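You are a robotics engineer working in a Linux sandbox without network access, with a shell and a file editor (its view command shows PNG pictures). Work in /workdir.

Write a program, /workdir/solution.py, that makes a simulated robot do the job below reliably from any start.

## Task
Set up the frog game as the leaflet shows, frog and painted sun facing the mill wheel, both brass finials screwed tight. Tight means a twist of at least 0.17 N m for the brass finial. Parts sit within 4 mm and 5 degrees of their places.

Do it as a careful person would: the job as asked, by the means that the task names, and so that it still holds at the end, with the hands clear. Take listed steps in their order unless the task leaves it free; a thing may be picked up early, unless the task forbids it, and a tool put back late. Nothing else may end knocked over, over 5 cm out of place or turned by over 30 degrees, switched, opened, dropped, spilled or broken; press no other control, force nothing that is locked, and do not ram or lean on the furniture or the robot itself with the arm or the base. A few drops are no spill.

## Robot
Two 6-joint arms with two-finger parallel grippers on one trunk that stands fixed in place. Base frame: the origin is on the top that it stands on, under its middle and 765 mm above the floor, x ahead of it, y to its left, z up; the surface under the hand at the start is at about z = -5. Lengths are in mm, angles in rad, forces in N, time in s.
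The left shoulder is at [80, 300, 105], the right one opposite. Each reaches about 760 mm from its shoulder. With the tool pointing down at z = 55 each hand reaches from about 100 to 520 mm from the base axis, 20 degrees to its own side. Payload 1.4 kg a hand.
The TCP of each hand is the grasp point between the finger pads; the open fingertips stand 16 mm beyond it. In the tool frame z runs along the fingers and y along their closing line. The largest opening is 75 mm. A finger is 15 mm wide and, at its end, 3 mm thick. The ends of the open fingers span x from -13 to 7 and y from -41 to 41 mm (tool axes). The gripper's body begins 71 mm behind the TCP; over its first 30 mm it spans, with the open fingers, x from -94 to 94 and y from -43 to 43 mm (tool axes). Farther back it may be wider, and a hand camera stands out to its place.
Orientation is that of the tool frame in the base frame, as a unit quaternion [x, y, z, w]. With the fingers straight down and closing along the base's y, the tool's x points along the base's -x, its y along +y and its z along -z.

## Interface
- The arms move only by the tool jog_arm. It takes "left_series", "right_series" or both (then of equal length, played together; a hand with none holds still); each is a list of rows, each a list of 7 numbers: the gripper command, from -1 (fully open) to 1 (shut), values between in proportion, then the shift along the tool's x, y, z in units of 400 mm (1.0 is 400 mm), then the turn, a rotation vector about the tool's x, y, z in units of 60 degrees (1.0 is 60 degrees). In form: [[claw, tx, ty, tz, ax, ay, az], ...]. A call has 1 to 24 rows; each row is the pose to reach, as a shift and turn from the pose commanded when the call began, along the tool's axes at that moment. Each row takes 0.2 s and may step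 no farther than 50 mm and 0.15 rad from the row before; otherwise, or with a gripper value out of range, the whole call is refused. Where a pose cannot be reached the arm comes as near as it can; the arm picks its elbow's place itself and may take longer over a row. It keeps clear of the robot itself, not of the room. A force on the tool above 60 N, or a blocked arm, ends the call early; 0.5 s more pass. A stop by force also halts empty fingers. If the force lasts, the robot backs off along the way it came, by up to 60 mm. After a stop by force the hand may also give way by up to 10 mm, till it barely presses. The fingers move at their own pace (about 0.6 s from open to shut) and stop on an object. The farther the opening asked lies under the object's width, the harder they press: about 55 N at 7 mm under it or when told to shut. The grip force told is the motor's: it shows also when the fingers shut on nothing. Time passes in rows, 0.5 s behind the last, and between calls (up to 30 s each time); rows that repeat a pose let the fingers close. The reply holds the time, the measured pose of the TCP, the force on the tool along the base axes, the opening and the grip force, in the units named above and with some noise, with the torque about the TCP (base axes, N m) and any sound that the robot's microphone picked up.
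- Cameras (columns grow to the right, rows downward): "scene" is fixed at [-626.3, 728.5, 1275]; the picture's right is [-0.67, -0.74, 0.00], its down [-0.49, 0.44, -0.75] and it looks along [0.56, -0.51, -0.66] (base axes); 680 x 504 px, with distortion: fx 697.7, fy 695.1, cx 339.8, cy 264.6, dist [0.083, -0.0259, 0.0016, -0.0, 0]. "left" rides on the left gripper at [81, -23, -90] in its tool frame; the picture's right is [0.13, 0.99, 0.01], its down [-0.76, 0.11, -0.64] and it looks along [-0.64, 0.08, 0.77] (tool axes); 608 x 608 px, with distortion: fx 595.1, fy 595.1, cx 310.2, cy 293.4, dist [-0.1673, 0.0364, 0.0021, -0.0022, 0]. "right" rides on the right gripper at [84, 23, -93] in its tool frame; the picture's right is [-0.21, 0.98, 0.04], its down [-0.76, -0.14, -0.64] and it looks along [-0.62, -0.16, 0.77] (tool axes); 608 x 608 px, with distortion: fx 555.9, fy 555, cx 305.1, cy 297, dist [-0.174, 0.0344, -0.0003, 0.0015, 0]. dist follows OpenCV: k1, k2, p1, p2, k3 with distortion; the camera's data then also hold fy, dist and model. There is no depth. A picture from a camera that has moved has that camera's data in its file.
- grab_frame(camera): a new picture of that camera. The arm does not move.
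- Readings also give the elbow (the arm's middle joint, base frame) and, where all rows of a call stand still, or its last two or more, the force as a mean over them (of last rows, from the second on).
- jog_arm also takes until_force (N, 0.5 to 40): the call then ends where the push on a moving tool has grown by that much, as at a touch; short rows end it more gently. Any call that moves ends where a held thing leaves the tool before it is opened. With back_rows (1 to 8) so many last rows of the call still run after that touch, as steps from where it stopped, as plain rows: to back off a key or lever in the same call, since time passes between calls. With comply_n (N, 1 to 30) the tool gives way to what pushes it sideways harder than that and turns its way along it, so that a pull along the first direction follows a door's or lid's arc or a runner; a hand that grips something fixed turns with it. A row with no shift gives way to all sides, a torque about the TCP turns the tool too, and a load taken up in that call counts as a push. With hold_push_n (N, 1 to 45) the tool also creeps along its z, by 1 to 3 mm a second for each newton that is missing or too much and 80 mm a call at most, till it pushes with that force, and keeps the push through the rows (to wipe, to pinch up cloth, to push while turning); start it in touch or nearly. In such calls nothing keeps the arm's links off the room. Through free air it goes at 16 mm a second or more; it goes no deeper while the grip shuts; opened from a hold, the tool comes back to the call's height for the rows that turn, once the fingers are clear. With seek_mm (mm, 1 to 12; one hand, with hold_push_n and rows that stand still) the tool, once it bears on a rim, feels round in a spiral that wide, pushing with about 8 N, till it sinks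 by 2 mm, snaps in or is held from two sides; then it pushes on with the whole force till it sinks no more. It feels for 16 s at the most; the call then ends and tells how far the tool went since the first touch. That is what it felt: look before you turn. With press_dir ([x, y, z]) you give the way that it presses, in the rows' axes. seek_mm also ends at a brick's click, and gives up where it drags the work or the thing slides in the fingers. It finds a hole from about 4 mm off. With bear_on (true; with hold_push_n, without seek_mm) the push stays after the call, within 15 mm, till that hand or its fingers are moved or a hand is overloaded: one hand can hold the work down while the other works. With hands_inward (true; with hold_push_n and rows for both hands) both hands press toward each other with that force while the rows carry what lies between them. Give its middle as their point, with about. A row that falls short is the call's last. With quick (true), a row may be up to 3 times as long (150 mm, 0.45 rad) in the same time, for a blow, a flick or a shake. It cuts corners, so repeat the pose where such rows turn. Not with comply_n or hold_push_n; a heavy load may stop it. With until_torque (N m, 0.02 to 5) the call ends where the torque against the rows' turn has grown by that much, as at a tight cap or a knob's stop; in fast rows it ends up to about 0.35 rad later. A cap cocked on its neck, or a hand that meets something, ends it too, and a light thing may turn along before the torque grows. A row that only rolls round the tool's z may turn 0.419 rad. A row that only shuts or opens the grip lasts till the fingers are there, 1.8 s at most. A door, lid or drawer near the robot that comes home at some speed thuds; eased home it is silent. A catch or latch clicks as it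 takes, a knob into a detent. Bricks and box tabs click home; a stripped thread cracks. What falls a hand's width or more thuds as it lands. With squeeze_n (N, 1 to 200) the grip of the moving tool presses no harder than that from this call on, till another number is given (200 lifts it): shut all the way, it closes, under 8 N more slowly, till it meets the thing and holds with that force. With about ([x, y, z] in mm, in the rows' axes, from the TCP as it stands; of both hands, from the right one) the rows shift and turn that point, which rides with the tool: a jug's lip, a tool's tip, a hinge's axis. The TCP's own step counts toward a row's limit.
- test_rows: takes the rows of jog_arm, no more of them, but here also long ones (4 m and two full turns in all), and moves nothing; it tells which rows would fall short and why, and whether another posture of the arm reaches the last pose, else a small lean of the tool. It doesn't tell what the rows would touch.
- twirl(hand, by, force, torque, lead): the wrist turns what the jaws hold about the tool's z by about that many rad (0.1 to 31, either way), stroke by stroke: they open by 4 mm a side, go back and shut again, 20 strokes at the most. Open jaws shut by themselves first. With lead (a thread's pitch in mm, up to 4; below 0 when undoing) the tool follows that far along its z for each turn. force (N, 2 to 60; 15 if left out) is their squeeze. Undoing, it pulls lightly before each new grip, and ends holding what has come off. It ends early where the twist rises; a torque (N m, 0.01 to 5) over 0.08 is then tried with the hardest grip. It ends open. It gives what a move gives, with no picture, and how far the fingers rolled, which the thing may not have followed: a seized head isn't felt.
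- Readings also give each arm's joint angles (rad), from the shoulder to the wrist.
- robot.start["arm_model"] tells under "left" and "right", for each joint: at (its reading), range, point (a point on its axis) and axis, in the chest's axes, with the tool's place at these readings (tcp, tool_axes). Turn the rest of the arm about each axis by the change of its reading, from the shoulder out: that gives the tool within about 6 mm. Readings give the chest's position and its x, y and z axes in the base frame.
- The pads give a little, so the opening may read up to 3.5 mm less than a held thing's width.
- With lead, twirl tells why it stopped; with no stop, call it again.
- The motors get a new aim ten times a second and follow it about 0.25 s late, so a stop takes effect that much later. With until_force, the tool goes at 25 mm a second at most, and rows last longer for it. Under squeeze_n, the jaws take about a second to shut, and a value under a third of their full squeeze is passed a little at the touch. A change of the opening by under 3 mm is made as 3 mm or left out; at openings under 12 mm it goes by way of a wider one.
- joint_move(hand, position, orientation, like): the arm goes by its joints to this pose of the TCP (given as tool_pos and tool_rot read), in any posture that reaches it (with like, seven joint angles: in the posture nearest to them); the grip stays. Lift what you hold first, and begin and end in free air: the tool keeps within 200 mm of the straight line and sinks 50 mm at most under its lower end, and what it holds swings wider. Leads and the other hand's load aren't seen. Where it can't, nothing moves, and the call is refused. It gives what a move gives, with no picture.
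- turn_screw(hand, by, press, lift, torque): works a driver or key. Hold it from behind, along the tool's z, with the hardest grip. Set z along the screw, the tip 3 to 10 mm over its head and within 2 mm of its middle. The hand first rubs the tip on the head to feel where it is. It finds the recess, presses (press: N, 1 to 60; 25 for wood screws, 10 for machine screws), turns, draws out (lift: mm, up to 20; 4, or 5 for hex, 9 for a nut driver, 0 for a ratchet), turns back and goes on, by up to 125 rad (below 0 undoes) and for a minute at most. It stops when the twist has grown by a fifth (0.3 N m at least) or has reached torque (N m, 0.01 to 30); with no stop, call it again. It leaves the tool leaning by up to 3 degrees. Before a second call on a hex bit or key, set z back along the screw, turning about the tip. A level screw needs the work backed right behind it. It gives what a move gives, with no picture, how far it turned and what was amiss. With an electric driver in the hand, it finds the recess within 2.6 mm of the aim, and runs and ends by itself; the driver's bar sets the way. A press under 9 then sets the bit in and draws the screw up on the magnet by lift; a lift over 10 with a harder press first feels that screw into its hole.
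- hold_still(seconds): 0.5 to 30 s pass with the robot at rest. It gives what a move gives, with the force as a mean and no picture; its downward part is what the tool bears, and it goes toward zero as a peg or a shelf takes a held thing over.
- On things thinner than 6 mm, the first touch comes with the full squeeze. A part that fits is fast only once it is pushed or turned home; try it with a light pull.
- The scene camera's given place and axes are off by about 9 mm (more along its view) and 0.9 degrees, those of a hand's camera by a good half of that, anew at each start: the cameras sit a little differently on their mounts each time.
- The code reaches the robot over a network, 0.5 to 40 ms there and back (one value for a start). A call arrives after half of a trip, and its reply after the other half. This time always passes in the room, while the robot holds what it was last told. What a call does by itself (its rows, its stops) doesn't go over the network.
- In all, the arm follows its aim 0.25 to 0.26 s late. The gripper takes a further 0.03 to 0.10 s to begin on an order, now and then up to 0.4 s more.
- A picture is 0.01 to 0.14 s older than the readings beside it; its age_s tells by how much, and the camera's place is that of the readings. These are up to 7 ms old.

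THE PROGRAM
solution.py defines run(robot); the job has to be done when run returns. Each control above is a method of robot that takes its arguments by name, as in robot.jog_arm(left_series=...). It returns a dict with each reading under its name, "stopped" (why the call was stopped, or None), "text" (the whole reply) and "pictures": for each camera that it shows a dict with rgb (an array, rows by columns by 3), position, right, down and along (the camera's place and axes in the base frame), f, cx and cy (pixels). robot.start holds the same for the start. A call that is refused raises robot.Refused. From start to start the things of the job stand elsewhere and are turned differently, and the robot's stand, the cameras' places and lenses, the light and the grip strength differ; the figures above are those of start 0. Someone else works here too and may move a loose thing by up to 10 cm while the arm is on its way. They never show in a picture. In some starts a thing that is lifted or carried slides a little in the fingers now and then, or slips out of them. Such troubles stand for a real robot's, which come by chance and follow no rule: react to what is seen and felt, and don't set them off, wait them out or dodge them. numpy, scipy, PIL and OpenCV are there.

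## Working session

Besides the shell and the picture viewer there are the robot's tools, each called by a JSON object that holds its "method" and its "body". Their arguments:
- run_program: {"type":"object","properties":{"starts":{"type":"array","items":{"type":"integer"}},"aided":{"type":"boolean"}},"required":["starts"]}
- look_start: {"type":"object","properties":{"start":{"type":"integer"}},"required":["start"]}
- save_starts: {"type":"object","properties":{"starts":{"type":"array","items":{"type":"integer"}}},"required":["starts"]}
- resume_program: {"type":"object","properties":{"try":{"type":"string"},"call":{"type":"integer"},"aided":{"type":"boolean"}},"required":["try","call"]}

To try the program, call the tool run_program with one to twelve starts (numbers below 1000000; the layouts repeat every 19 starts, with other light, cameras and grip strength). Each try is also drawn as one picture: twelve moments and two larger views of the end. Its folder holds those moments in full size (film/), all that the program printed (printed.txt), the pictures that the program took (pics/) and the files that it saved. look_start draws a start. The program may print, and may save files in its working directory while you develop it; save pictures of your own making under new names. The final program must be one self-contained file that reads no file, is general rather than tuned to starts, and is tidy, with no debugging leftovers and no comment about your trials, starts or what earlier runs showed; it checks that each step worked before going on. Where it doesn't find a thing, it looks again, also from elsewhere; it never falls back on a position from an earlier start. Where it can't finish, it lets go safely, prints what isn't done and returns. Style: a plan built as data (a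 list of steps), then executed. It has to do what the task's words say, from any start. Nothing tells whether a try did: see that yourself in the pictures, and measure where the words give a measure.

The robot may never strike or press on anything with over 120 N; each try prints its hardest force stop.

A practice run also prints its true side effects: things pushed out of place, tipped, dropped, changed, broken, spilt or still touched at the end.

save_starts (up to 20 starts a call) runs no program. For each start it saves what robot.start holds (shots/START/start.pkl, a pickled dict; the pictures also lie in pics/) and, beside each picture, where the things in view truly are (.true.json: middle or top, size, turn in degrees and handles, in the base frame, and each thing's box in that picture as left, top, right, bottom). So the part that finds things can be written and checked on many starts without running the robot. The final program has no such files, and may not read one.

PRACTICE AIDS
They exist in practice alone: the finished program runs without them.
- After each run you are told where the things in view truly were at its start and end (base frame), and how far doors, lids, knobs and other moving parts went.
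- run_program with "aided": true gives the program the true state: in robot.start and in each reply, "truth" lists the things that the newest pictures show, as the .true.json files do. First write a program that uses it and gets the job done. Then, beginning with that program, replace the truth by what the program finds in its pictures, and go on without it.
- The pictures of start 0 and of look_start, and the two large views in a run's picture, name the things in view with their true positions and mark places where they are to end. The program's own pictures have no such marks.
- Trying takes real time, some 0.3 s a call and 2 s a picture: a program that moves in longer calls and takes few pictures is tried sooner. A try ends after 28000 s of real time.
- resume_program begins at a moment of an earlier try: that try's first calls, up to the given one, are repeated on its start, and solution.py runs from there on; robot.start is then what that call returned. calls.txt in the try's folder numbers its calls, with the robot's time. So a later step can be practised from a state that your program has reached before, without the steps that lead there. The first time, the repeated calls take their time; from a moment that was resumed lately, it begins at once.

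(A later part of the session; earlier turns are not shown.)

```bash
mkdir -p /workdir/src; cd /workdir; cat > src/a_base.py <<'E'
"""Sets up the frog game in the leaflet's order.

Lengths are in mm, angles in rad, poses are 4 x 4 matrices.  The cabinet's frame has its
origin in the middle of the green top, x away from the robot and z up.
"""
import itertools
from dataclasses import dataclass, field

import cv2
import numpy as np
from scipy.optimize import least_squares
from scipy.spatial import ConvexHull
from scipy.spatial.transform import Rotation

X, Y, Z = np.eye(3)
DEG = np.pi / 180


class Trouble(Exception):
    """A step could not be done as planned."""


# ---------------------------------------------------------------- poses

def frame(rot=None, pos=(0, 0, 0)):
    pose = np.eye(4)
    if rot is not None:
        pose[:3, :3] = rot
    pose[:3, 3] = pos
    return pose


def shift(*pos):
    return frame(None, np.ravel(pos))


def turn(axis, angle=1.0):
    return frame(cv2.Rodrigues(np.asarray(axis, float) * angle)[0])


def twist(v):
    """The pose of a shift v[:3] and a rotation vector v[3:]."""
    return frame(cv2.Rodrigues(np.array(v[3:6], float))[0], v[:3])


def rotvec(pose):
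    return Rotation.from_matrix(pose[..., :3, :3]).as_rotvec()


def inv(pose):
    out = np.array(pose)
    out[..., :3, :3] = np.swapaxes(pose[..., :3, :3], -1, -2)
    out[..., :3, 3] = -(out[..., :3, :3] @ pose[..., :3, 3:])[..., 0]
    return out


def apply(pose, points):
    return np.asarray(points, float) @ pose[:3, :3].T + pose[:3, 3]


def about(point, pose):
    """The motion `pose`, carried out about `point`."""
    return shift(point) @ pose @ shift(-np.asarray(point))


def unit(v):
    return v / (np.linalg.norm(v, axis=-1, keepdims=True) + 1e-12)


def gap(a, b):
    """Distance and angle between two poses."""
    return np.linalg.norm(a[:3, 3] - b[:3, 3]), np.linalg.norm(rotvec(inv(a) @ b))


def between(a, b, u):
    return frame((a @ turn(rotvec(inv(a) @ b), u))[:3, :3], a[:3, 3] + u * (b[:3, 3] - a[:3, 3]))


def heading(pose):
    return np.arctan2(pose[1, 0], pose[0, 0])


def tool_rot(yaw, pitch, roll=0.0):
    """A tool that points down, pitched toward the direction `yaw`."""
    return turn(Z, yaw) @ turn(Y, np.pi - pitch) @ turn(Z, roll)


def spins(axis, angles):
    """Rotations about the axis 0, 1 or 2 for a whole array of angles."""
    out = np.tile(np.eye(4), np.shape(angles) + (1, 1))
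    i, j = (axis + 1) % 3, (axis + 2) % 3
    out[..., i, i] = out[..., j, j] = np.cos(angles)
    out[..., j, i] = np.sin(angles)
    out[..., i, j] = -np.sin(angles)
    return out

E
cat > src/b_cam.py <<'E'

# ---------------------------------------------------------------- pictures

class View:
    """One picture with its lens and the best known pose of its camera."""

    def __init__(self, picture, arm=None):
        self.rgb = np.asarray(picture["rgb"])
        self.size = np.array(self.rgb.shape[1::-1])
        self.focal = np.array([picture["f"], picture.get("fy", picture["f"])])
        self.centre = np.array([picture["cx"], picture["cy"]])
        self.dist = np.array(picture.get("dist", np.zeros(5)), float)
        axes = np.array([picture["right"], picture["down"], picture["along"]]).T
        self.told = frame(Rotation.from_matrix(axes).as_matrix(), picture["position"])
        self.pose = self.told
        self.arm = arm
        self.joints = self.lash = None
        self.width = 75.0
        self.on_cabinet = None
        self.cache = {}

    @property
    def image(self):
        if "image" not in self.cache:
            self.cache["image"] = cv2.GaussianBlur(self.rgb.astype(np.float32) / 255, (0, 0), 0.8)
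        return self.cache["image"]

    def pixels(self, local):
        """Pixels of points given in the camera's frame."""
        depth = np.maximum(local[..., 2], 1e-3)
        x, y = local[..., 0] / depth, local[..., 1] / depth
        k1, k2, p1, p2, k3 = self.dist
        r = np.minimum(x * x + y * y, 1.2)
        g = 1 + r * (k1 + r * (k2 + r * k3))
        x, y = np.clip(x, -30, 30), np.clip(y, -30, 30)
        bent = np.stack([x * g + 2 * p1 * x * y + p2 * (r + 2 * x * x),
                         y * g + p1 * (r + 2 * y * y) + 2 * p2 * x * y], -1)
        return bent * self.focal + self.centre

    def project(self, points):
        return self.pixels(apply(inv(self.pose), points))

    def inside(self, uv, border=3):
        return (uv > border).all(-1) & (uv < self.size - 1 - border).all(-1)

    def rays(self, uv):
        lens = np.array([[self.focal[0], 0, self.centre[0]], [0, self.focal[1], self.centre[1]], [0, 0, 1]])
        flat = cv2.undistortPointsIter(np.array(uv, float).reshape(-1, 1, 2), lens, self.dist,
                                       None, None, (3, 30, 1e-8)).reshape(-1, 2)
        return np.c_[flat, np.ones(len(flat))] @ self.pose[:3, :3].T

    def on_level(self, uv, z):
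        rays = self.rays(uv)
        return self.pose[:3, 3] + rays * ((z - self.pose[2, 3]) / np.minimum(rays[:, 2], -1e-3))[:, None]


def sample(image, uv, border=cv2.BORDER_REPLICATE):
    flat = uv.reshape(-1, uv.shape[-2], 2).astype(np.float32)
    out = cv2.remap(image, flat[..., 0], flat[..., 1], cv2.INTER_LINEAR, borderMode=border)
    return out.reshape(uv.shape[:-1] + image.shape[2:])


def pixel_normals(view, local, along, outward):
    """Pixels of edge points, and the edges' normals in the picture, turned toward `outward`."""
    uv = view.pixels(local)
    step = view.pixels(local + 0.1 * along) - uv
    normal = unit(np.c_[step[:, 1], -step[:, 0]])
    side = ((view.pixels(local + 0.1 * outward) - uv) * normal).sum(1)
    return uv, normal * np.where(side < 0, -1, 1)[:, None]


def pose_jacobian(view, local, normal):
    """How far the pixels move along `normal` with a small twist in the camera's frame."""
    uv = view.pixels(local)
    grad = np.stack([((view.pixels(local + 0.01 * e) - uv) * normal).sum(1) for e in np.eye(3)], 1) / 0.01
    return np.c_[grad, np.cross(local, grad)]


def peak(strength, offsets, weight):
    """The strongest weighted peak of each row: its offset, to a fraction of a pixel, and height."""
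    inner = strength[:, 1:-1]
    tops = (inner >= strength[:, :-2]) & (inner >= strength[:, 2:])
    i = (inner * tops * weight[..., 1:-1]).argmax(1) + 1
    rows = np.arange(len(i))
    a, b, c = strength[rows, i - 1], strength[rows, i], strength[rows, i + 1]
    fine = np.clip(0.5 * (a - c) / (a - 2 * b + c - 1e-9), -1, 1) * (offsets[1] - offsets[0])
    return offsets[i] + fine, b * tops[rows, i - 1], i


# ---------------------------------------------------------------- the cabinet

CABINET_HALF = (127.0, 142.0)
CABINET_HEIGHT = 62.0
RINGS = [(-85, -80), (-85, 0), (-85, 80), (-10, -80), (-10, 80), (65, -80), (65, 0), (65, 80)]


def cabinet_edges():
    """Points on the edges of the top, their outward normals and their kind."""
    rows = []

    def circle(x, y, r, z, count, kind):
        for a in np.arange(count) * 2 * np.pi / count:
            rows.append((x + r * np.cos(a), y + r * np.sin(a), z, np.cos(a), np.sin(a), 0, kind))

    def oblong(x, y, a, b, count, kind):
        for side, u in itertools.product((-1, 1), (np.arange(count) + 0.5) / count * 1.6 - 0.8):
            rows.append((x + u * a, y + side * b, 0, 0, side, 0, kind))
            rows.append((x + side * a, y + u * b, 0, side, 0, 0, kind))

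    for x, y in RINGS:
        circle(x, y, 19.3, 0, 28, 1)
        circle(x, y, 16.7, 0.35, 28, 2)
    oblong(0, 0, 12.05, 8.1, 7, 0)
    for side in (-1, 1):
        oblong(-85, 27 * side, 5.1, 4.1, 4, 0)
        oblong(-30, 125 * side, 15.85, 3.35, 6, 0)
        oblong(110, 125 * side, 8.05, 8.05, 6, 0)
        for y in (56, 104):
            circle(-85, y * side, 3.2, 0, 10, 0)
    oblong(0, 0, *CABINET_HALF, 40, 3)
    rows = np.array(rows, float)
    return rows[:, :3], rows[:, 3:6], rows[:, 6].astype(int)


CABINET_EDGES = cabinet_edges()


def fit_cabinet(view, seen, reaches, hidden=None):
    """Refines `seen`, the cabinet's pose in the camera's frame, on the edges of its top.

    Gives the pose, the count of edge points that agree, the count in view, and the
    fit's information matrix.
    """
    points, outward, kind = CABINET_EDGES
    for reach in reaches:
        local = apply(seen, points)
        uv, normal = pixel_normals(view, local, np.cross(Z, outward) @ seen[:3, :3].T, outward @ seen[:3, :3].T)
        shown = view.inside(uv) & (local[:, 2] > 30)
        if hidden is not None:
            shown &= sample(hidden, uv[None])[0] == 0
        offsets = np.arange(-reach - 1, reach + 1.01, 0.5)
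        line = sample(view.image, uv[:, None] + offsets[None, :, None] * normal[:, None])
        step, level = line[:, 2:] - line[:, :-2], line[:, 1:-1].mean(2) + 0.15
        strength = np.choose(kind[:, None], [step[..., 1], 0.6 * step[..., 1] - step[..., 0], step[..., 0],
                                             np.linalg.norm(step, axis=2)]).clip(0)
        found, height, i = peak(strength, offsets[1:-1], np.exp(-0.8 * (offsets[1:-1] / reach) ** 2))
        trust = np.clip(height / level[np.arange(len(i)), i] / 0.08, 0, 1) ** 2 * shown
        target = uv + found[:, None] * normal
        for _ in range(3):
            local = apply(seen, points)
            miss = ((view.pixels(local) - target) * normal).sum(1) * shown
            jac = pose_jacobian(view, local, normal) * shown[:, None]
            weight = trust / (1 + (4 * miss / reach) ** 2)
            info = (jac.T * weight) @ jac
            seen = twist(-np.linalg.solve(info + np.diag([0.02] * 3 + [200] * 3), (jac.T * weight) @ miss)) @ seen
    return seen, (trust * (np.abs(miss) < 0.8)).sum(), shown.sum(), info


def guess_cabinet(view, seen, span=230):
    """Poses of the cabinet that fit the dark score holes, given only a rough pose `seen`."""
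    ticks = np.arange(-span, span, 1.0)
    local = apply(seen, np.stack([*np.meshgrid(ticks, ticks), np.zeros((len(ticks),) * 2)], -1))
    uv = view.pixels(local)
    uv[local[..., 2] < 40] = -9
    flat = np.log(sample(view.image[..., 1], uv, cv2.BORDER_CONSTANT) + 0.06)
    soft = cv2.GaussianBlur(flat, (0, 0), 3)
    around = np.sort([np.roll(soft, (int(25 * np.sin(a)), int(25 * np.cos(a))), (0, 1))
                      for a in np.arange(12) * np.pi / 6], 0)
    dark = around[2] - cv2.GaussianBlur(flat, (0, 0), 5)
    spots = np.argwhere((dark == cv2.dilate(dark, np.ones((31, 31)))) & (dark > 0.2))
    spots = spots[np.argsort(-dark[tuple(spots.T)])[:12]]
    holes = spots[:, 1] - span + 1j * (spots[:, 0] - span)
    model = np.array([x + 1j * y for x, y in RINGS])
    matches = set()
    for (i, j), (a, b) in itertools.product(itertools.combinations(range(len(holes)), 2),
                                            itertools.permutations(range(len(model)), 2)):
        ratio = (holes[i] - holes[j]) / (model[a] - model[b])
        if abs(np.log(ratio)) < 0.4:
            apart = np.abs((ratio * (model - model[a]) + holes[i])[:, None] - holes)
            matches.add(tuple((m, apart[m].argmin()) for m in range(len(model)) if apart[m].min() < 18))
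    guesses = []
    for match in sorted(matches, key=lambda m: (-len(m), m))[:8]:
        points = np.array([(*RINGS[m], 0) for m, _ in match])
        target = np.array([uv[tuple(spots[h])] for _, h in match])

        def misses(v):
            return np.r_[(view.pixels(apply(seen @ twist(v), points)) - target).ravel() / 2, v[:3] / 60, v[3:] / 0.1]

        guesses.append(seen @ twist(least_squares(misses, np.zeros(6)).x))
    return guesses

E
cat > src/c_arm.py <<'E'

# ---------------------------------------------------------------- the arms

UPPER_ARM, FOREARM, WRIST_LINK = 264.06, np.array([-60.0, 0, 245.0]), 74.0
TCP_FROM_WRIST = np.array([44.0, 0, 166.25])
LINK_MASSES = (1.4, 1.0, 0.45, 1.1)
FRICTION_LAG = np.array([0.11, 0.17, 0.14, 0.10, 0.15, 0.19]) * DEG
OPEN_WIDTH = 75.0


class Arm:
    """One arm: its kinematics, the errors of its readings, and its moves.

    Joints are counted alike for both arms: yaw, shoulder, elbow, wrist pitch, wrist yaw, roll.
    `motors` are joint angles as read; `joints` are the true ones.
    """

    def __init__(self, robot, name):
        self.robot, self.name = robot, name
        start, used = robot.start, [0, 1, 3, 4, 5, 6]
        model = start["arm_model"][name]
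        self.side = 1 if name == "left" else -1
        self.signs = np.array([-self.side, 1, 1, 1, -self.side, -self.side])
        self.zero = np.array([0, 0, 0, 0, np.pi / 2, 0])
        self.range = np.sort((np.array(model["range"])[used] - self.zero[:, None]) * self.signs[:, None])
        self.base = np.array([*model["point"][0][:2], start["chest position"][2]])
        self.offset, self.sag, self.backlash = np.zeros(6), np.zeros(6), np.zeros(6)
        self.lash = np.zeros(6)
        self.motors = None
        self.claw = -1.0
        self.note(start)
        self.commanded = self.read
        self.told_mount = inv(self.read) @ View(start["pictures"][name]).told
        self.mount = self.told_mount

    def links(self, joints):
        """Poses of the shoulder, elbow, wrist pitch joint, wrist and tool."""
        q = np.asarray(joints, float)
        shoulder = shift(self.base) @ spins(2, q[..., 0]) @ shift(20, 0, 0) @ spins(1, q[..., 1])
        elbow = shoulder @ shift(0, 0, UPPER_ARM) @ spins(1, q[..., 2])
        pitch = elbow @ shift(FOREARM) @ spins(1, q[..., 3])
        wrist = pitch @ shift(0, 0, WRIST_LINK) @ spins(0, q[..., 4])
        return shoulder, elbow, pitch, wrist, wrist @ spins(2, q[..., 5]) @ shift(TCP_FROM_WRIST)

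    def forward(self, joints):
        return self.links(joints)[-1]

    def solve(self, poses):
        """Joints for tool poses, and how far (rad) they stay within the limits; below 0 is out of reach."""
        poses = np.asarray(poses)
        wrist = poses[..., :3, 3] - poses[..., :3, :3] @ TCP_FROM_WRIST - self.base
        yaw = np.arctan2(wrist[..., 1], wrist[..., 0])
        rot = spins(2, -yaw) @ poses
        pitch = np.arctan2(rot[..., 0, 2], rot[..., 2, 2]) % (2 * np.pi)
        out = np.hypot(wrist[..., 0], wrist[..., 1]) - 20 - WRIST_LINK * np.sin(pitch)
        up = wrist[..., 2] - WRIST_LINK * np.cos(pitch)
        fore = np.linalg.norm(FOREARM)
        cos = (out ** 2 + up ** 2 - UPPER_ARM ** 2 - fore ** 2) / (2 * UPPER_ARM * fore)
        bend = np.arccos(np.clip(cos, -1, 1))
        shoulder = np.arctan2(out, up) - np.arctan2(fore * np.sin(bend), UPPER_ARM + fore * np.cos(bend))
        elbow = bend + np.arctan2(-FOREARM[0], FOREARM[2])
        joints = np.stack([yaw, shoulder, elbow, pitch - shoulder - elbow, -np.arcsin(np.clip(rot[..., 1, 2], -1, 1)),
                           np.arctan2(rot[..., 1, 0], rot[..., 1, 1])], -1)
        motors = joints - self.offset
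        room = np.minimum(motors - self.range[:, 0], self.range[:, 1] - motors).min(-1)
        return joints, np.minimum(room, np.where(cos < 1, bend - 0.2, 0.8 - cos))

    def loads(self, joints):
        """The torque that gravity puts on each joint, in N m."""
        shoulder, elbow, pitch, wrist, tool = self.links(joints)
        p = [f[..., :3, 3] for f in (shoulder, elbow, pitch, wrist, tool)]
        middles = [(p[0] + p[1]) / 2, (p[1] + p[2]) / 2, 0.3 * p[2] + 0.7 * p[3], 0.8 * p[3] + 0.2 * p[4]]
        axes = [shoulder[..., :3, 1]] * 3 + [wrist[..., :3, 0], tool[..., :3, 2]]
        torques = [np.zeros(p[0].shape[:-1])]
        for axis, k in zip(axes, (0, 1, 2, 3, 3)):
            lever = sum(m * (c - p[k]) for m, c in zip(LINK_MASSES[k:], middles[k:]))
            torques.append((np.cross(lever, -9.81e-3 * Z) * axis).sum(-1))
        return np.stack(torques, -1)

    def true_joints(self, motors, lash):
        return motors + self.offset + self.sag * self.loads(motors) - self.backlash * lash

    def motor_joints(self, joints, lash):
        return joints - self.offset - self.sag * self.loads(joints - self.offset) + self.backlash * lash

    @property
    def joints(self):
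        return self.true_joints(self.motors, self.lash)

    @property
    def tool(self):
        return self.forward(self.joints)

    def note(self, reply):
        """Takes in the readings of a reply."""
        self.read = frame(Rotation.from_quat(reply[self.name + "_tool_rot"]).as_matrix(),
                          reply[self.name + "_tool_pos"])
        self.width = reply[self.name + "_width"]
        self.force = np.array(reply[self.name + "_wrist_force"])
        self.torque = np.array(reply[self.name + "_ft_torque"])
        self.moved_to(self.solve(self.read)[0])

    def moved_to(self, motors):
        if self.motors is not None:
            self.lash = np.clip(self.lash + (motors - self.motors) / (0.15 * DEG), -1, 1)
        self.motors = motors

    def picture(self):
        view = View(self.robot.grab_frame(camera=self.name)["pictures"][self.name], self)
        self.moved_to(self.solve(view.told @ inv(self.told_mount))[0])
        view.joints, view.lash, view.width = self.motors, self.lash, self.width
        view.pose = self.tool @ self.mount
        return view

    def send(self, poses, **options):
        """Sends commanded poses as rows.  Gives the reply of the last call."""
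        while True:
            rows, origin = [], inv(self.commanded)
            for pose in poses[:20]:
                step = origin @ pose
                if rows and np.linalg.norm(rotvec(step)) > 2.4:
                    break
                rows.append([float(v) for v in (self.claw, *step[:3, 3] / 400, *rotvec(step) / (60 * DEG))])
            reply = self.robot.jog_arm(**{self.name + "_series": rows}, **options)
            self.note(reply)
            self.cut_short = bool(reply["stopped"]) or "out of reach" in reply["text"]
            self.commanded = self.read if self.cut_short else poses[len(rows) - 1]
            poses = poses[len(rows):]
            if self.cut_short or not poses:
                return reply

    def follow(self, path, pace=40.0, **options):
        """Moves through true joint angles, at most `pace` mm a row."""
        path = np.vstack([self.joints, path])
        dense = np.vstack([np.linspace(a, b, int(np.abs(b - a).max() / (pace / 4000)) + 2)[1:]
                           for a, b in zip(path, path[1:])])
        way = np.clip((dense - np.vstack([np.tile(path[0], (4, 1)), dense])[:len(dense)]) / (0.1 * DEG), -1, 1)
        way += (1 - np.abs(way)) * self.lash
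        motors = np.clip(self.motor_joints(dense, way) + FRICTION_LAG * way,
                         self.range[:, 0] + 0.004, self.range[:, 1] - 0.004)
        aims, poses, last = self.forward(motors), [], self.commanded
        for aim, following in zip(aims, [*aims[1:], None]):
            if following is not None:
                far, angle = gap(last, following)
                if far < pace and angle < pace / 300:
                    continue
            far, angle = gap(last, aim)
            count = int(max(far / 48, angle / 0.145)) + 1
            poses += [between(last, aim, (i + 1) / count) for i in range(count)]
            last = aim
        return self.send(poses, **options)

    def straight(self, goal, start=None):
        """Joints along a straight line of the tool, and the least room to the limits on it."""
        start = self.tool if start is None else start
        far, angle = gap(start, goal)
        count = int(max(far / 6, angle / 0.04)) + 1
        joints, room = self.solve([between(start, goal, (i + 1) / count) for i in range(count)])
        return joints, room.min()

    def settle(self, goal, within=0.35, tries=5):
        """Nudges the command until the tool, which trails it, rests at `goal`."""
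        wanted = self.solve(goal)[0]
        for _ in range(tries):
            far, angle = gap(self.tool, goal)
            if far < within and angle < within * 0.6 * DEG:
                break
            miss = wanted - self.joints
            way = np.clip(miss / (0.05 * DEG), -1, 1)
            aim = self.solve(self.commanded)[0]
            slack = np.clip(FRICTION_LAG - (aim - self.motors) * np.sign(miss), 0, 2 * FRICTION_LAG)
            play = self.backlash * (1 - self.lash * np.sign(miss))
            aim = aim + np.clip(miss, -0.03, 0.03) + way * (0.8 * slack + play)
            self.send([self.forward(np.clip(aim, self.range[:, 0] + 0.004, self.range[:, 1] - 0.004))])
        return gap(self.tool, goal)[0]

    def grip(self, width, **options):
        self.claw = float(np.clip(1 - 2 * width / OPEN_WIDTH, -1, 1))
        return self.send([self.commanded], **options)


def calibrate(arms, views, cabinet):
    """Fits the arms' joint errors and the cabinet's pose to the views in which it was registered."""
    prior = np.r_[[0.6, 0.6, 0.6, 4, 4, 4], [1e-3, 0.05, 0.1, 0.4, 0.8, 0.8], [0.05] + [0.03] * 5] * DEG
    usual = np.r_[np.zeros(6), [0, 0.03, 0.03, 0.25, 0.8, 0.3], [0.12, 0.02, 0.02, 0.0, 0.03, 0.04]] * DEG
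    groups = []
    for arm in arms:
        own = [v for v in views if v.arm is arm]
        motors = np.array([v.joints for v in own]).reshape(-1, 6)
        groups.append((motors, arm.loads(motors), np.array([v.lash for v in own]).reshape(-1, 6),
                       np.array([v.on_cabinet for v in own]).reshape(-1, 4, 4)))

    def unpack(v):
        placed = shift(cabinet[:3, 3] + v[:3]) @ turn(Z, heading(cabinet) + v[3] * DEG)
        return placed, [(usual + prior * w[:18], arm.finger_mount @ twist(w[18:] * arm.mount_doubt))
                        for arm, w in zip(arms, v[4:].reshape(len(arms), 24))]

    def misses(v):
        placed, errors = unpack(v)
        out = [v[:4] / 100, v[4:]]
        for arm, (motors, loads, lash, seen), (e, mount) in zip(arms, groups, errors):
            if len(motors):
                camera = inv(placed) @ arm.forward(motors + e[:6] + e[6:12] * loads - e[12:] * lash) @ mount
                miss = camera @ inv(seen)
                miss = np.c_[miss[:, :3, 3] / 0.4, rotvec(miss) / (0.1 * DEG)]
                out.append((miss / (1 + (miss ** 2).mean(1, keepdims=True) / 4) ** 0.4).ravel())
        return np.concatenate(out)

    def plain(v):
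        return np.arcsinh(misses(v))

    v = least_squares(misses, np.zeros(4 + 24 * len(arms)), max_nfev=60).x
    placed, errors = unpack(v)
    for arm, (e, mount) in zip(arms, errors):
        arm.offset, arm.sag, arm.backlash, arm.mount = e[:6], e[6:12], e[12:], mount
    return placed

E
cat > dev.py <<'E'

import pickle, time
np.set_printoptions(precision=2, suppress=True, linewidth=200)
def truth_of(reply):
    T={}
    for t in reply.get('truth',[]): T.setdefault(t['name'].split()[-1],[]).append(t)
    return T
def dump(name,views,**kw):
    out=[]
    for v in views:
        d={k:x for k,x in v.__dict__.items() if k not in('cache','arm')}; d['hand']=v.arm.name if v.arm else None; out.append(d)
    pickle.dump((out,kw),open(name,'wb'))
def undump(name):
    out,kw=pickle.load(open(name,'rb')); V=[]
    for d in out:
        v=View.__new__(View); v.__dict__.update(d); v.cache={}; v.arm=None; V.append(v)
    return V,kw
E
cat > ex1.py <<'E'
def aim(arm,target,dist,rot):
    return frame(rot[:3,:3],np.array(target)-dist*(rot@arm.mount)[:3,2]-rot[:3,:3]@arm.mount[:3,3])
def go(arm,T,pace=40):
    q,room=arm.solve(T)
    if room<0.01: print('unreach',T[:3,3],room); return False
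    r=arm.follow([q],pace)
    if arm.cut_short: print('CUT',r['stopped'],[l for l in r['text'].split('\n') if 'reach' in l])
    return True
def line(arm,T,pace=15,**kw):
    q,room=arm.straight(T)
    if room<0.0: print('unreach line',T[:3,3],room)
    r=arm.follow(q,pace,**kw)
    if arm.cut_short: print('CUT',r['stopped'],[l for l in r['text'].split('\n') if 'reach' in l])
    return r
def reg(v,cab,rough=False):
    s=inv(v.pose)@cab
    res=[fit_cabinet(v,g,(10,6,4,3,2,2)) for g in (guess_cabinet(v,s) if rough else [])+[s]]
    s,n,m,info=max(res,key=lambda a:a[1])
    if n>150 and n>.35*m: v.on_cabinet=inv(s)
    return v.on_cabinet is not None
def setup(robot):
    R,L=Arm(robot,'right'),Arm(robot,'left')
    for a in (R,L): a.finger_mount=a.mount; a.mount_doubt=np.array([4,4,4,.4*DEG,.4*DEG,.4*DEG])
    T=truth_of(robot.start); c=T['cabinet'][0]
    cab=shift(*c['centre'][:2],c['foot_top_z'][1])@turn(Z,(c['yaw']+90)*DEG); C=cab[:3,3]
    views=[]
    go(R,shift(220,-480,220)@tool_rot(-.7,.45)); go(L,shift(330,230,230)@tool_rot(-.3,.55))
    rng=np.random.default_rng(1)
    for arm,n in((R,12),(L,8)):
        k=0
        while k<n:
            if arm is R: rot=tool_rot(*rng.uniform([-40,-10,-110],[40,55,110])*DEG); d=rng.uniform(190,360)
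            else: rot=tool_rot(*rng.uniform([-90,20,-90],[-20,70,90])*DEG); d=rng.uniform(300,480)
            P=aim(arm,C,d,rot)
            pts=apply(P,[[0,0,16],[84,23,-93],[-94,0,-50],[0,41,16],[0,-41,16]])
            if (rot@arm.mount)[2,2]>-.45 or pts[:,2].min()<110 or pts[:,0].max()>560 or (pts[:,1].max()>C[1]+130 and pts[:,2].min()<190) or arm.solve(P)[1]<.08: continue
            go(arm,P); v=arm.picture(); k+=1
            if reg(v,cab,True): views.append(v)
        go(arm,shift(220,-480,220)@tool_rot(-.7,.45) if arm is R else shift(260,250,280)@tool_rot(-.3,.6))
    cab=calibrate([R,L],views,cab)
    for v in views:
        v.pose=v.arm.forward(v.arm.true_joints(v.joints,v.lash))@v.arm.mount
    print('cab',cab[:3,3],heading(cab)/DEG,c['centre'],len(views),np.array([np.linalg.norm((inv(cab)@v.pose@inv(v.on_cabinet))[:3,3]) for v in views]))
    for a in(R,L): print(a.name,a.offset/DEG,a.sag/DEG,a.backlash/DEG,(inv(a.told_mount)@a.mount)[:3,3])
    return R,L,cab,T,views
E
cat > ex2.py <<'E'
def run(robot):
    R,L,cab,T,views=setup(robot)
    fv=[]
    for a in (R,L):
        for w in (75,40,20,0):
            a.grip(w); fv.append(a.picture())
        a.grip(75)
    out=[]; rng=np.random.default_rng(2)
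    def orbit(arm,name,c,n,dr,zmin,safe):
        c=np.array(c,float); got=[]
        for it in range(3000):
            rot=tool_rot(*rng.uniform([-150,-10,-110],[100,70,110])*DEG); P=aim(arm,c,rng.uniform(*dr),rot@np.eye(4))
            P=P@shift(0,0,0)
            pts=apply(P,[[0,0,16],[84,23,-93],[100,23,-93],[-94,0,-50],[0,41,16],[0,-41,16]])
            if pts[:,2].min()<zmin or pts[:,0].max()>540 or arm.solve(P)[1]<.06 or pts[:,0].min()<130 and abs(pts[:,1]).min()<420: continue
            if (pts[:,1].max()>cab[1,3]-160 and pts[:,2].min()<85): continue
            got.append(P)
        if not got: print('none',name); return
        sel=[got[0]]
        while len(sel)<n: sel.append(max(got,key=lambda P:min(np.linalg.norm((P@arm.mount)[:3,2]-(S@arm.mount)[:3,2]) for S in sel)))
        for P in sel:
            q=arm.solve(P)[0]; up=q.copy(); up[1]-=.3
            arm.follow([up,q]); v=arm.picture(); v.name=name; v.target=c; out.append(v); arm.follow([up])
    for name in('frog','fork','wheel','bridge','finial'):
        for t in T[name]: orbit(R,name,t['centre'],5,(150,230),70 if name!='bridge' else 45,None)
    go(R,shift(220,-400,240)@tool_rot(0,.55))
    for t in T['post']: orbit(R,'post',np.array(t['centre'])+[0,0,55],4,(150,260),165,None)
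    go(R,shift(220,-480,220)@tool_rot(-.7,.45))
    dump('views.pkl',out,cab=cab,T=T); dump('fing.pkl',fv,mounts={a.name:(a.told_mount,a.mount) for a in(R,L)})
E
cat src/a_base.py src/b_cam.py src/c_arm.py dev.py ex1.py ex2.py > solution.py
```

```text
(no output)
```

{"method": "run_program", "body": {"starts": [2], "aided": true}}

```text
start 2: the program ran to its end; ended at 330 s after 224 calls; force stops 0; side effects: none; picture: runs/009_start2/film.png
truly, at the start (base frame, mm): frog game cabinet middle [472.0, -211.0, 27.0], turned -85.0 degrees; grooved post middle [302.0, -34.0, 74.0], turned 95.0 degrees; side fence middle [362.0, 91.0, 60.0], turned -85.0 degrees; mill fork middle [412.0, -407.0, 31.0], turned -85.0 degrees; arched bridge middle [224.0, -601.0, 20.0], turned -71.0 degrees; grooved post middle [442.0, -23.0, 74.0], turned 9.0 degrees; side fence middle [367.0, 31.0, 60.0], turned -85.0 degrees; mill fork middle [395.0, -474.0, 30.0], turned -166.0 degrees; arched bridge middle [350.0, -611.0, 13.0], turned -15.0 degrees; sun panel middle [358.0, 151.0, 73.0], turned 5.0 degrees; mill wheel middle [470.0, -469.0, 21.0], turned 95.0 degrees; brass frog middle [364.0, -430.0, 38.0], turned 103.0 degrees; brass finial middle [514.0, -530.0, 21.0], turned 124.0 degrees; brass finial middle [538.0, -433.0, 21.0], turned -150.0 degrees; unsealed sauce bottle middle [593.0, 288.0, 103.0], turned 53.0 degrees; crown capper middle [361.0, 487.0, 181.0], turned 5.0 degrees
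truly, at the end (base frame, mm): frog game cabinet middle [472.0, -211.0, 27.0], turned -85.0 degrees; side fence middle [362.0, 91.0, 60.0], turned -85.0 degrees; mill fork middle [412.0, -407.0, 31.0], turned -85.0 degrees; arched bridge middle [224.0, -601.0, 20.0], turned -71.0 degrees; grooved post middle [442.0, -23.0, 74.0], turned 9.0 degrees; side fence middle [367.0, 31.0, 60.0], turned -85.0 degrees; mill fork middle [395.0, -474.0, 30.0], turned -166.0 degrees; arched bridge middle [350.0, -611.0, 13.0], turned -15.0 degrees; sun panel middle [358.0, 151.0, 73.0], turned 5.0 degrees; mill wheel middle [470.0, -469.0, 21.0], turned 95.0 degrees; brass frog middle [364.0, -430.0, 38.0], turned 103.0 degrees; brass finial middle [514.0, -530.0, 21.0], turned 124.0 degrees; brass finial middle [538.0, -433.0, 21.0], turned -150.0 degrees; capper bell middle [363.0, 472.0, 261.0], slid to -0.0 (shut 0.0, open 20.0); frog board middle [409.0, -497.0, 12.0], turned -85.0 degrees; crown capper middle [361.0, 487.0, 181.0], turned 5.0 degrees
truly, parts that move: capper bell slides from 0 (shut) to 20 (open) mm: -0 at the start, -0 to -0 on the way, -0 at the end
cab [ 484.57 -215.12   56.03] 4.015470366787132 [472.0, -211.0, 27.0] 20 [0.5  0.26 0.11 0.28 0.23 0.4  1.53 0.69 1.02 0.27 0.27 0.27 0.74 0.87 1.48 0.61 0.24 1.42 0.5  0.76]
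right [ 0.53 -0.21  0.09 -3.14  2.96  2.9 ] [-0.    0.01  0.06 -0.2   0.04  0.58] [ 0.14  0.02 -0.   -0.02  0.04  0.04] [ 2.96 -0.09  8.4 ]
left [-1.22  0.63 -0.78 -3.24 -2.62  3.86] [-0.    0.02  0.05  0.27  1.15  0.95] [ 0.06  0.03  0.03 -0.02  0.03  0.06] [-5.04 -7.45 -9.32]
```

```bash
cd /workdir; cat > lib.py <<'E'
import glob
exec(''.join(open(f).read() for f in sorted(glob.glob('/workdir/src/[a-x]_*.py')))+open('/workdir/dev.py').read())
class Fake:
    def __init__(s,n): s.start=pickle.load(open(f'/workdir/shots/{n}/start.pkl','rb'))
E
cat > kcal3.py <<'E'
from lib import *
import sys
def data(s,h):
    A=Arm(Fake(s),h); L=pickle.load(open(f'runs/008_start{s}/log.pkl','rb'))[1:]; W,out=pickle.load(open(f'runs/008_start{s}/fit.pkl','rb'))
    D=[];last=None
    for i,hh,T,n,m in out:
        if hh!=h: continue
        v=View(L[i]['pictures'][h]); q=A.solve(v.told@inv(A.told_mount))[0]
        if n>.45*m and last is not None: D.append((q,np.sign(q-last),inv(T)))
        last=q
    return A,W,*[np.array(x) for x in zip(*D)]
def fk(A,q,t):
    T=shift(A.base+t[0])@spins(2,q[:,0])@shift([20,0,0]+t[1])@spins(1,q[:,1])@shift([0,0,UPPER_ARM]+t[2])@spins(1,q[:,2])@shift(FOREARM+t[3])@spins(1,q[:,3])
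    return T@shift([0,0,74]+t[4])@spins(0,q[:,4])@shift(t[5])@spins(2,q[:,5])@shift(TCP_FROM_WRIST)
for s,h in((0,'right'),(7,'right'),(15,'right'),(7,'left')):
    A,W,q,la,S=data(s,h); G=A.loads(q)
    for name,use in(('none',[]),('base',[0]),('l2',[2]),('l3',[3]),('l4',[4]),('l5',[5]),('l45',[4,5]),('all',[0,1,2,3,4,5])):
        sg=np.array([[10 if i in use else 1e-3]*3 for i in range(6)]).ravel()
        pr=np.r_[[.3,.3,.3,.3*DEG],np.array([1,1,1,5,5,5])*DEG,np.array([1e-3,.1,.2,.5,1,1])*DEG,[.1*DEG]*6,[10]*3,[.5*DEG]*3,sg]
        def res(u,raw=False):
            v=u*pr
            T=inv(W@shift(v[:3])@turn(Z,v[3]))@fk(A,q+v[4:10]+v[10:16]*G-v[16:22]*la,v[28:].reshape(6,3))@shift(v[22:25])@A.told_mount@turn(v[25:28]); e=T@inv(S)
            e=np.c_[e[:,:3,3],rotvec(e)*250]
            return e if raw else np.r_[e.ravel()/.25,u]
        r=least_squares(res,np.zeros(len(pr)),loss='soft_l1'); v=r.x*pr; e=res(r.x,True)
        print(s,h,name,'cost %.0f'%r.cost,np.sqrt((e**2).mean(0)).mean().round(2),'off',v[4:10]/DEG,'C',v[22:25].round(1),v[28:].reshape(6,3)[use].round(1).tolist())
    print('   sag',v[10:16]/DEG,'lash',v[16:22]/DEG,'Crot',v[25:28]/DEG)
E
python3 kcal3.py
```

```text
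0 right none cost 180 0.41 off [ 0.24 -0.17  0.85  0.11 -0.28 -3.55] C [-2.  -5.2 -3.8] []
0 right base cost 165 0.41 off [-0.64 -0.26  0.71  0.34 -0.28 -3.55] C [-2.  -5.2 -4.8] [[2.3, 6.1, -2.0]]
0 right l2 cost 166 0.39 off [-0.1   0.27  0.38  0.06 -0.27 -3.6 ] C [-2.2 -5.  -3.2] [[-2.1, 2.1, 0.7]]
0 right l3 cost 166 0.39 off [-0.14 -0.41  0.27  1.26 -0.28 -3.61] C [-2.2 -5.1 -3.5] [[4.8, 2.3, 2.3]]
0 right l4 cost 166 0.39 off [-0.13 -0.35  0.8   0.11 -0.27 -3.58] C [-2.2 -5.  -2.4] [[-1.3, 2.3, -1.2]]
0 right l5 cost 155 0.37 off [-0.16 -0.14  0.37  0.19 -0.26 -3.58] C [-2.2 -5.1 -1.8] [[0.2, 2.7, -1.8]]
0 right l45 cost 154 0.37 off [-0.14 -0.09  0.35  0.16 -0.25 -3.57] C [-2.2 -5.1 -1.7] [[0.1, -0.4, -0.4], [0.1, 3.0, -1.7]]
0 right all cost 139 0.36 off [-0.67  0.08  0.12  0.72 -0.26 -3.57] C [-2.2 -5.1 -2. ] [[2.7, 3.8, -0.6], [1.5, -0.2, -0.6], [-0.8, -0.2, 0.1], [2.1, -0.2, 0.4], [1.1, -0.2, -1.0], [1.1, 3.2, -2.0]]
   sag [-0.   -0.   -0.05  0.03  0.26  2.67] lash [0.15 0.   0.01 0.   0.03 0.04] Crot [-0.3  -0.42 -0.31]
7 right none cost 135 0.29 off [ 0.66 -0.33 -0.24 -3.29  0.55 -2.9 ] C [ 5.5 -3.3 -4.8] []
7 right base cost 93 0.28 off [-0.39 -0.22 -0.44 -3.28  0.55 -2.91] C [ 5.4 -3.3 -4.6] [[-14.4, 6.4, 0.1]]
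7 right l2 cost 133 0.28 off [ 0.62 -0.23 -0.19 -3.25  0.55 -2.92] C [ 5.6 -3.2 -5.3] [[-0.8, 0.3, -0.7]]
7 right l3 cost 135 0.29 off [ 0.63 -0.31 -0.15 -3.45  0.55 -2.91] C [ 5.5 -3.3 -4.8] [[-0.7, 0.2, -0.3]]
7 right l4 cost 134 0.29 off [ 0.65 -0.26 -0.02 -3.29  0.55 -2.91] C [ 5.6 -3.3 -5.6] [[0.7, 0.1, 0.7]]
7 right l5 cost 134 0.29 off [ 0.6  -0.16 -0.1  -3.31  0.55 -2.92] C [ 5.5 -3.2 -2.6] [[1.0, 0.4, -2.6]]
7 right l45 cost 133 0.29 off [ 0.65 -0.16 -0.11 -3.28  0.55 -2.9 ] C [ 5.6 -3.2 -2.9] [[0.6, -0.7, 0.8], [0.6, 0.9, -2.9]]
7 right all cost 92 0.28 off [-0.39 -0.1  -0.08 -3.2   0.56 -2.91] C [ 5.5 -3.3 -2.4] [[-14.3, 6.2, 0.2], [0.1, -0.1, 0.2], [-0.4, -0.1, -0.3], [0.4, -0.1, 0.9], [0.5, -0.1, -0.2], [0.5, 0.7, -2.4]]
   sag [ 0.    0.02 -0.01  0.09  0.62  0.14] lash [0.11 0.02 0.01 0.03 0.03 0.06] Crot [-0.06 -0.3  -0.32]
15 right none cost 159 0.32 off [-1.01 -0.18  0.64  3.33 -1.63  2.35] C [-8.1 -6.5  2.4] []
15 right base cost 102 0.31 off [-0.21 -0.29  0.08  3.81 -1.63  2.34] C [-8.  -6.4  1. ] [[15.0, -4.3, -4.4]]
15 right l2 cost 158 0.32 off [-0.99  0.21  0.29  3.27 -1.63  2.35] C [-8.1 -6.5  2.6] [[-1.7, -0.1, 0.4]]
15 right l3 cost 156 0.33 off [-0.97 -0.4   0.35  4.29 -1.63  2.35] C [-8.1 -6.5  2.9] [[4.4, -0.2, 2.5]]
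15 right l4 cost 158 0.33 off [-0.98 -0.35  0.63  3.39 -1.63  2.34] C [-8.1 -6.5  2.1] [[-0.5, -0.2, 1.5]]
15 right l5 cost 159 0.32 off [-1.02 -0.27  0.55  3.38 -1.63  2.35] C [-8.1 -6.5  1.3] [[-0.6, 0.1, 1.3]]
15 right l45 cost 157 0.33 off [-1.   -0.37  0.62  3.39 -1.63  2.35] C [-8.1 -6.5  0.9] [[-0.1, -0.6, 1.9], [-0.1, 0.5, 0.9]]
15 right all cost 99 0.31 off [-0.2   0.03  0.11  3.68 -1.62  2.35] C [-8.1 -6.5  0.9] [[14.3, -4.6, -2.0], [1.9, -0.1, -2.0], [-1.7, -0.1, 0.4], [-0.1, -0.1, -0.1], [0.6, -0.1, -0.3], [0.6, 0.8, 0.9]]
   sag [-0.    0.01 -0.05  0.19  0.31  1.6 ] lash [0.1  0.01 0.01 0.02 0.01 0.05] Crot [-0.53  0.25  0.29]
7 left none cost 70 0.44 off [ 1.95  0.56 -0.53  2.98  3.18  0.4 ] C [3.7 2.2 3.3] []
7 left base cost 66 0.44 off [ 1.16  0.19 -0.25  2.96  3.18  0.45] C [4.  2.4 2.4] [[8.2, 3.8, -1.1]]
7 left l2 cost 67 0.44 off [ 2.03  0.01 -0.08  2.95  3.21  0.54] C [3.7 2.9 4.4] [[2.1, -0.4, 1.3]]
7 left l3 cost 65 0.41 off [ 2.05 -0.16  0.14  3.01  3.2   0.52] C [3.7 2.8 4.4] [[0.3, -0.7, 2.5]]
7 left l4 cost 69 0.44 off [ 2.04  0.48 -0.54  2.99  3.2   0.46] C [3.7 2.3 3.8] [[-0.3, -0.7, -0.4]]
7 left l5 cost 53 0.36 off [ 2.3   0.82 -0.13  2.75  3.14  0.45] C [3.4 1.7 1.5] [[0.2, -4.0, 1.5]]
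7 left l45 cost 49 0.34 off [2.15 0.63 0.24 2.7  3.07 0.31] C [3.1 1.7 1.1] [[-0.1, 2.0, 1.9], [-0.1, -5.1, 1.1]]
7 left all cost 41 0.32 off [1.02 0.22 0.21 3.51 3.09 0.33] C [2.8 1.9 1.8] [[8.3, 9.1, -1.5], [7.8, 0.5, -1.5], [0.2, 0.5, 0.6], [2.2, 0.5, -0.1], [1.3, 0.5, -1.9], [1.3, -4.8, 1.8]]
   sag [ 0.    0.   -0.14 -0.03  0.62  1.6 ] lash [ 0.14  0.03 -0.02  0.03  0.03  0.09] Crot [-0.24  0.54  0.32]
```

```bash
cd /workdir; rm -f v/*; cat > crops.py <<'E'
from lib import *
def crop(v,c,rad,size=300,gamma=.8):
    u=v.project(np.array(c,float)); d=np.linalg.norm(np.array(c)-v.pose[:3,3]); r=rad*v.focal[0]/d
    up=v.project(np.array(c,float)+Z*10)-u; a=np.arctan2(up[1],up[0])+np.pi/2
    s=2*r/size; M=np.array([[s*np.cos(a),-s*np.sin(a),0],[s*np.sin(a),s*np.cos(a),0]]); M[:,2]=u-M[:,:2]@[size/2,size/2]
    im=cv2.warpAffine(v.rgb[...,::-1].copy(),M,(size,size),flags=cv2.INTER_CUBIC|cv2.WARP_INVERSE_MAP)
    Mi=cv2.invertAffineTransform(M)
    return (255*(im/255.)**gamma).astype(np.uint8),lambda uv:uv@Mi[:,:2].T+Mi[:,2]
def sheet(ims,cols,name='v/a.png'):
    ims=list(ims)
    while len(ims)%cols: ims.append(ims[0]*0)
    cv2.imwrite(name,np.vstack([np.hstack(ims[i:i+cols]) for i in range(0,len(ims),cols)]))
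E
python3 - <<'E'
from crops import *
V,kw=undump('runs/009_start2/views.pkl')
ims=[]
for i,v in enumerate(V):
    rad=dict(frog=55,fork=35,wheel=42,bridge=40,finial=26,post=30)[v.name]
    im,_=crop(v,v.target+[12,-4,-2],rad,300); cv2.putText(im,str(i),(5,15),0,.5,(255,255,0),1); ims.append(im)
print(len(ims))
sheet(ims[:20],5); sheet(ims[20:35]+ims[40:45],5,'v/b.png')
E
```

```text
48
```

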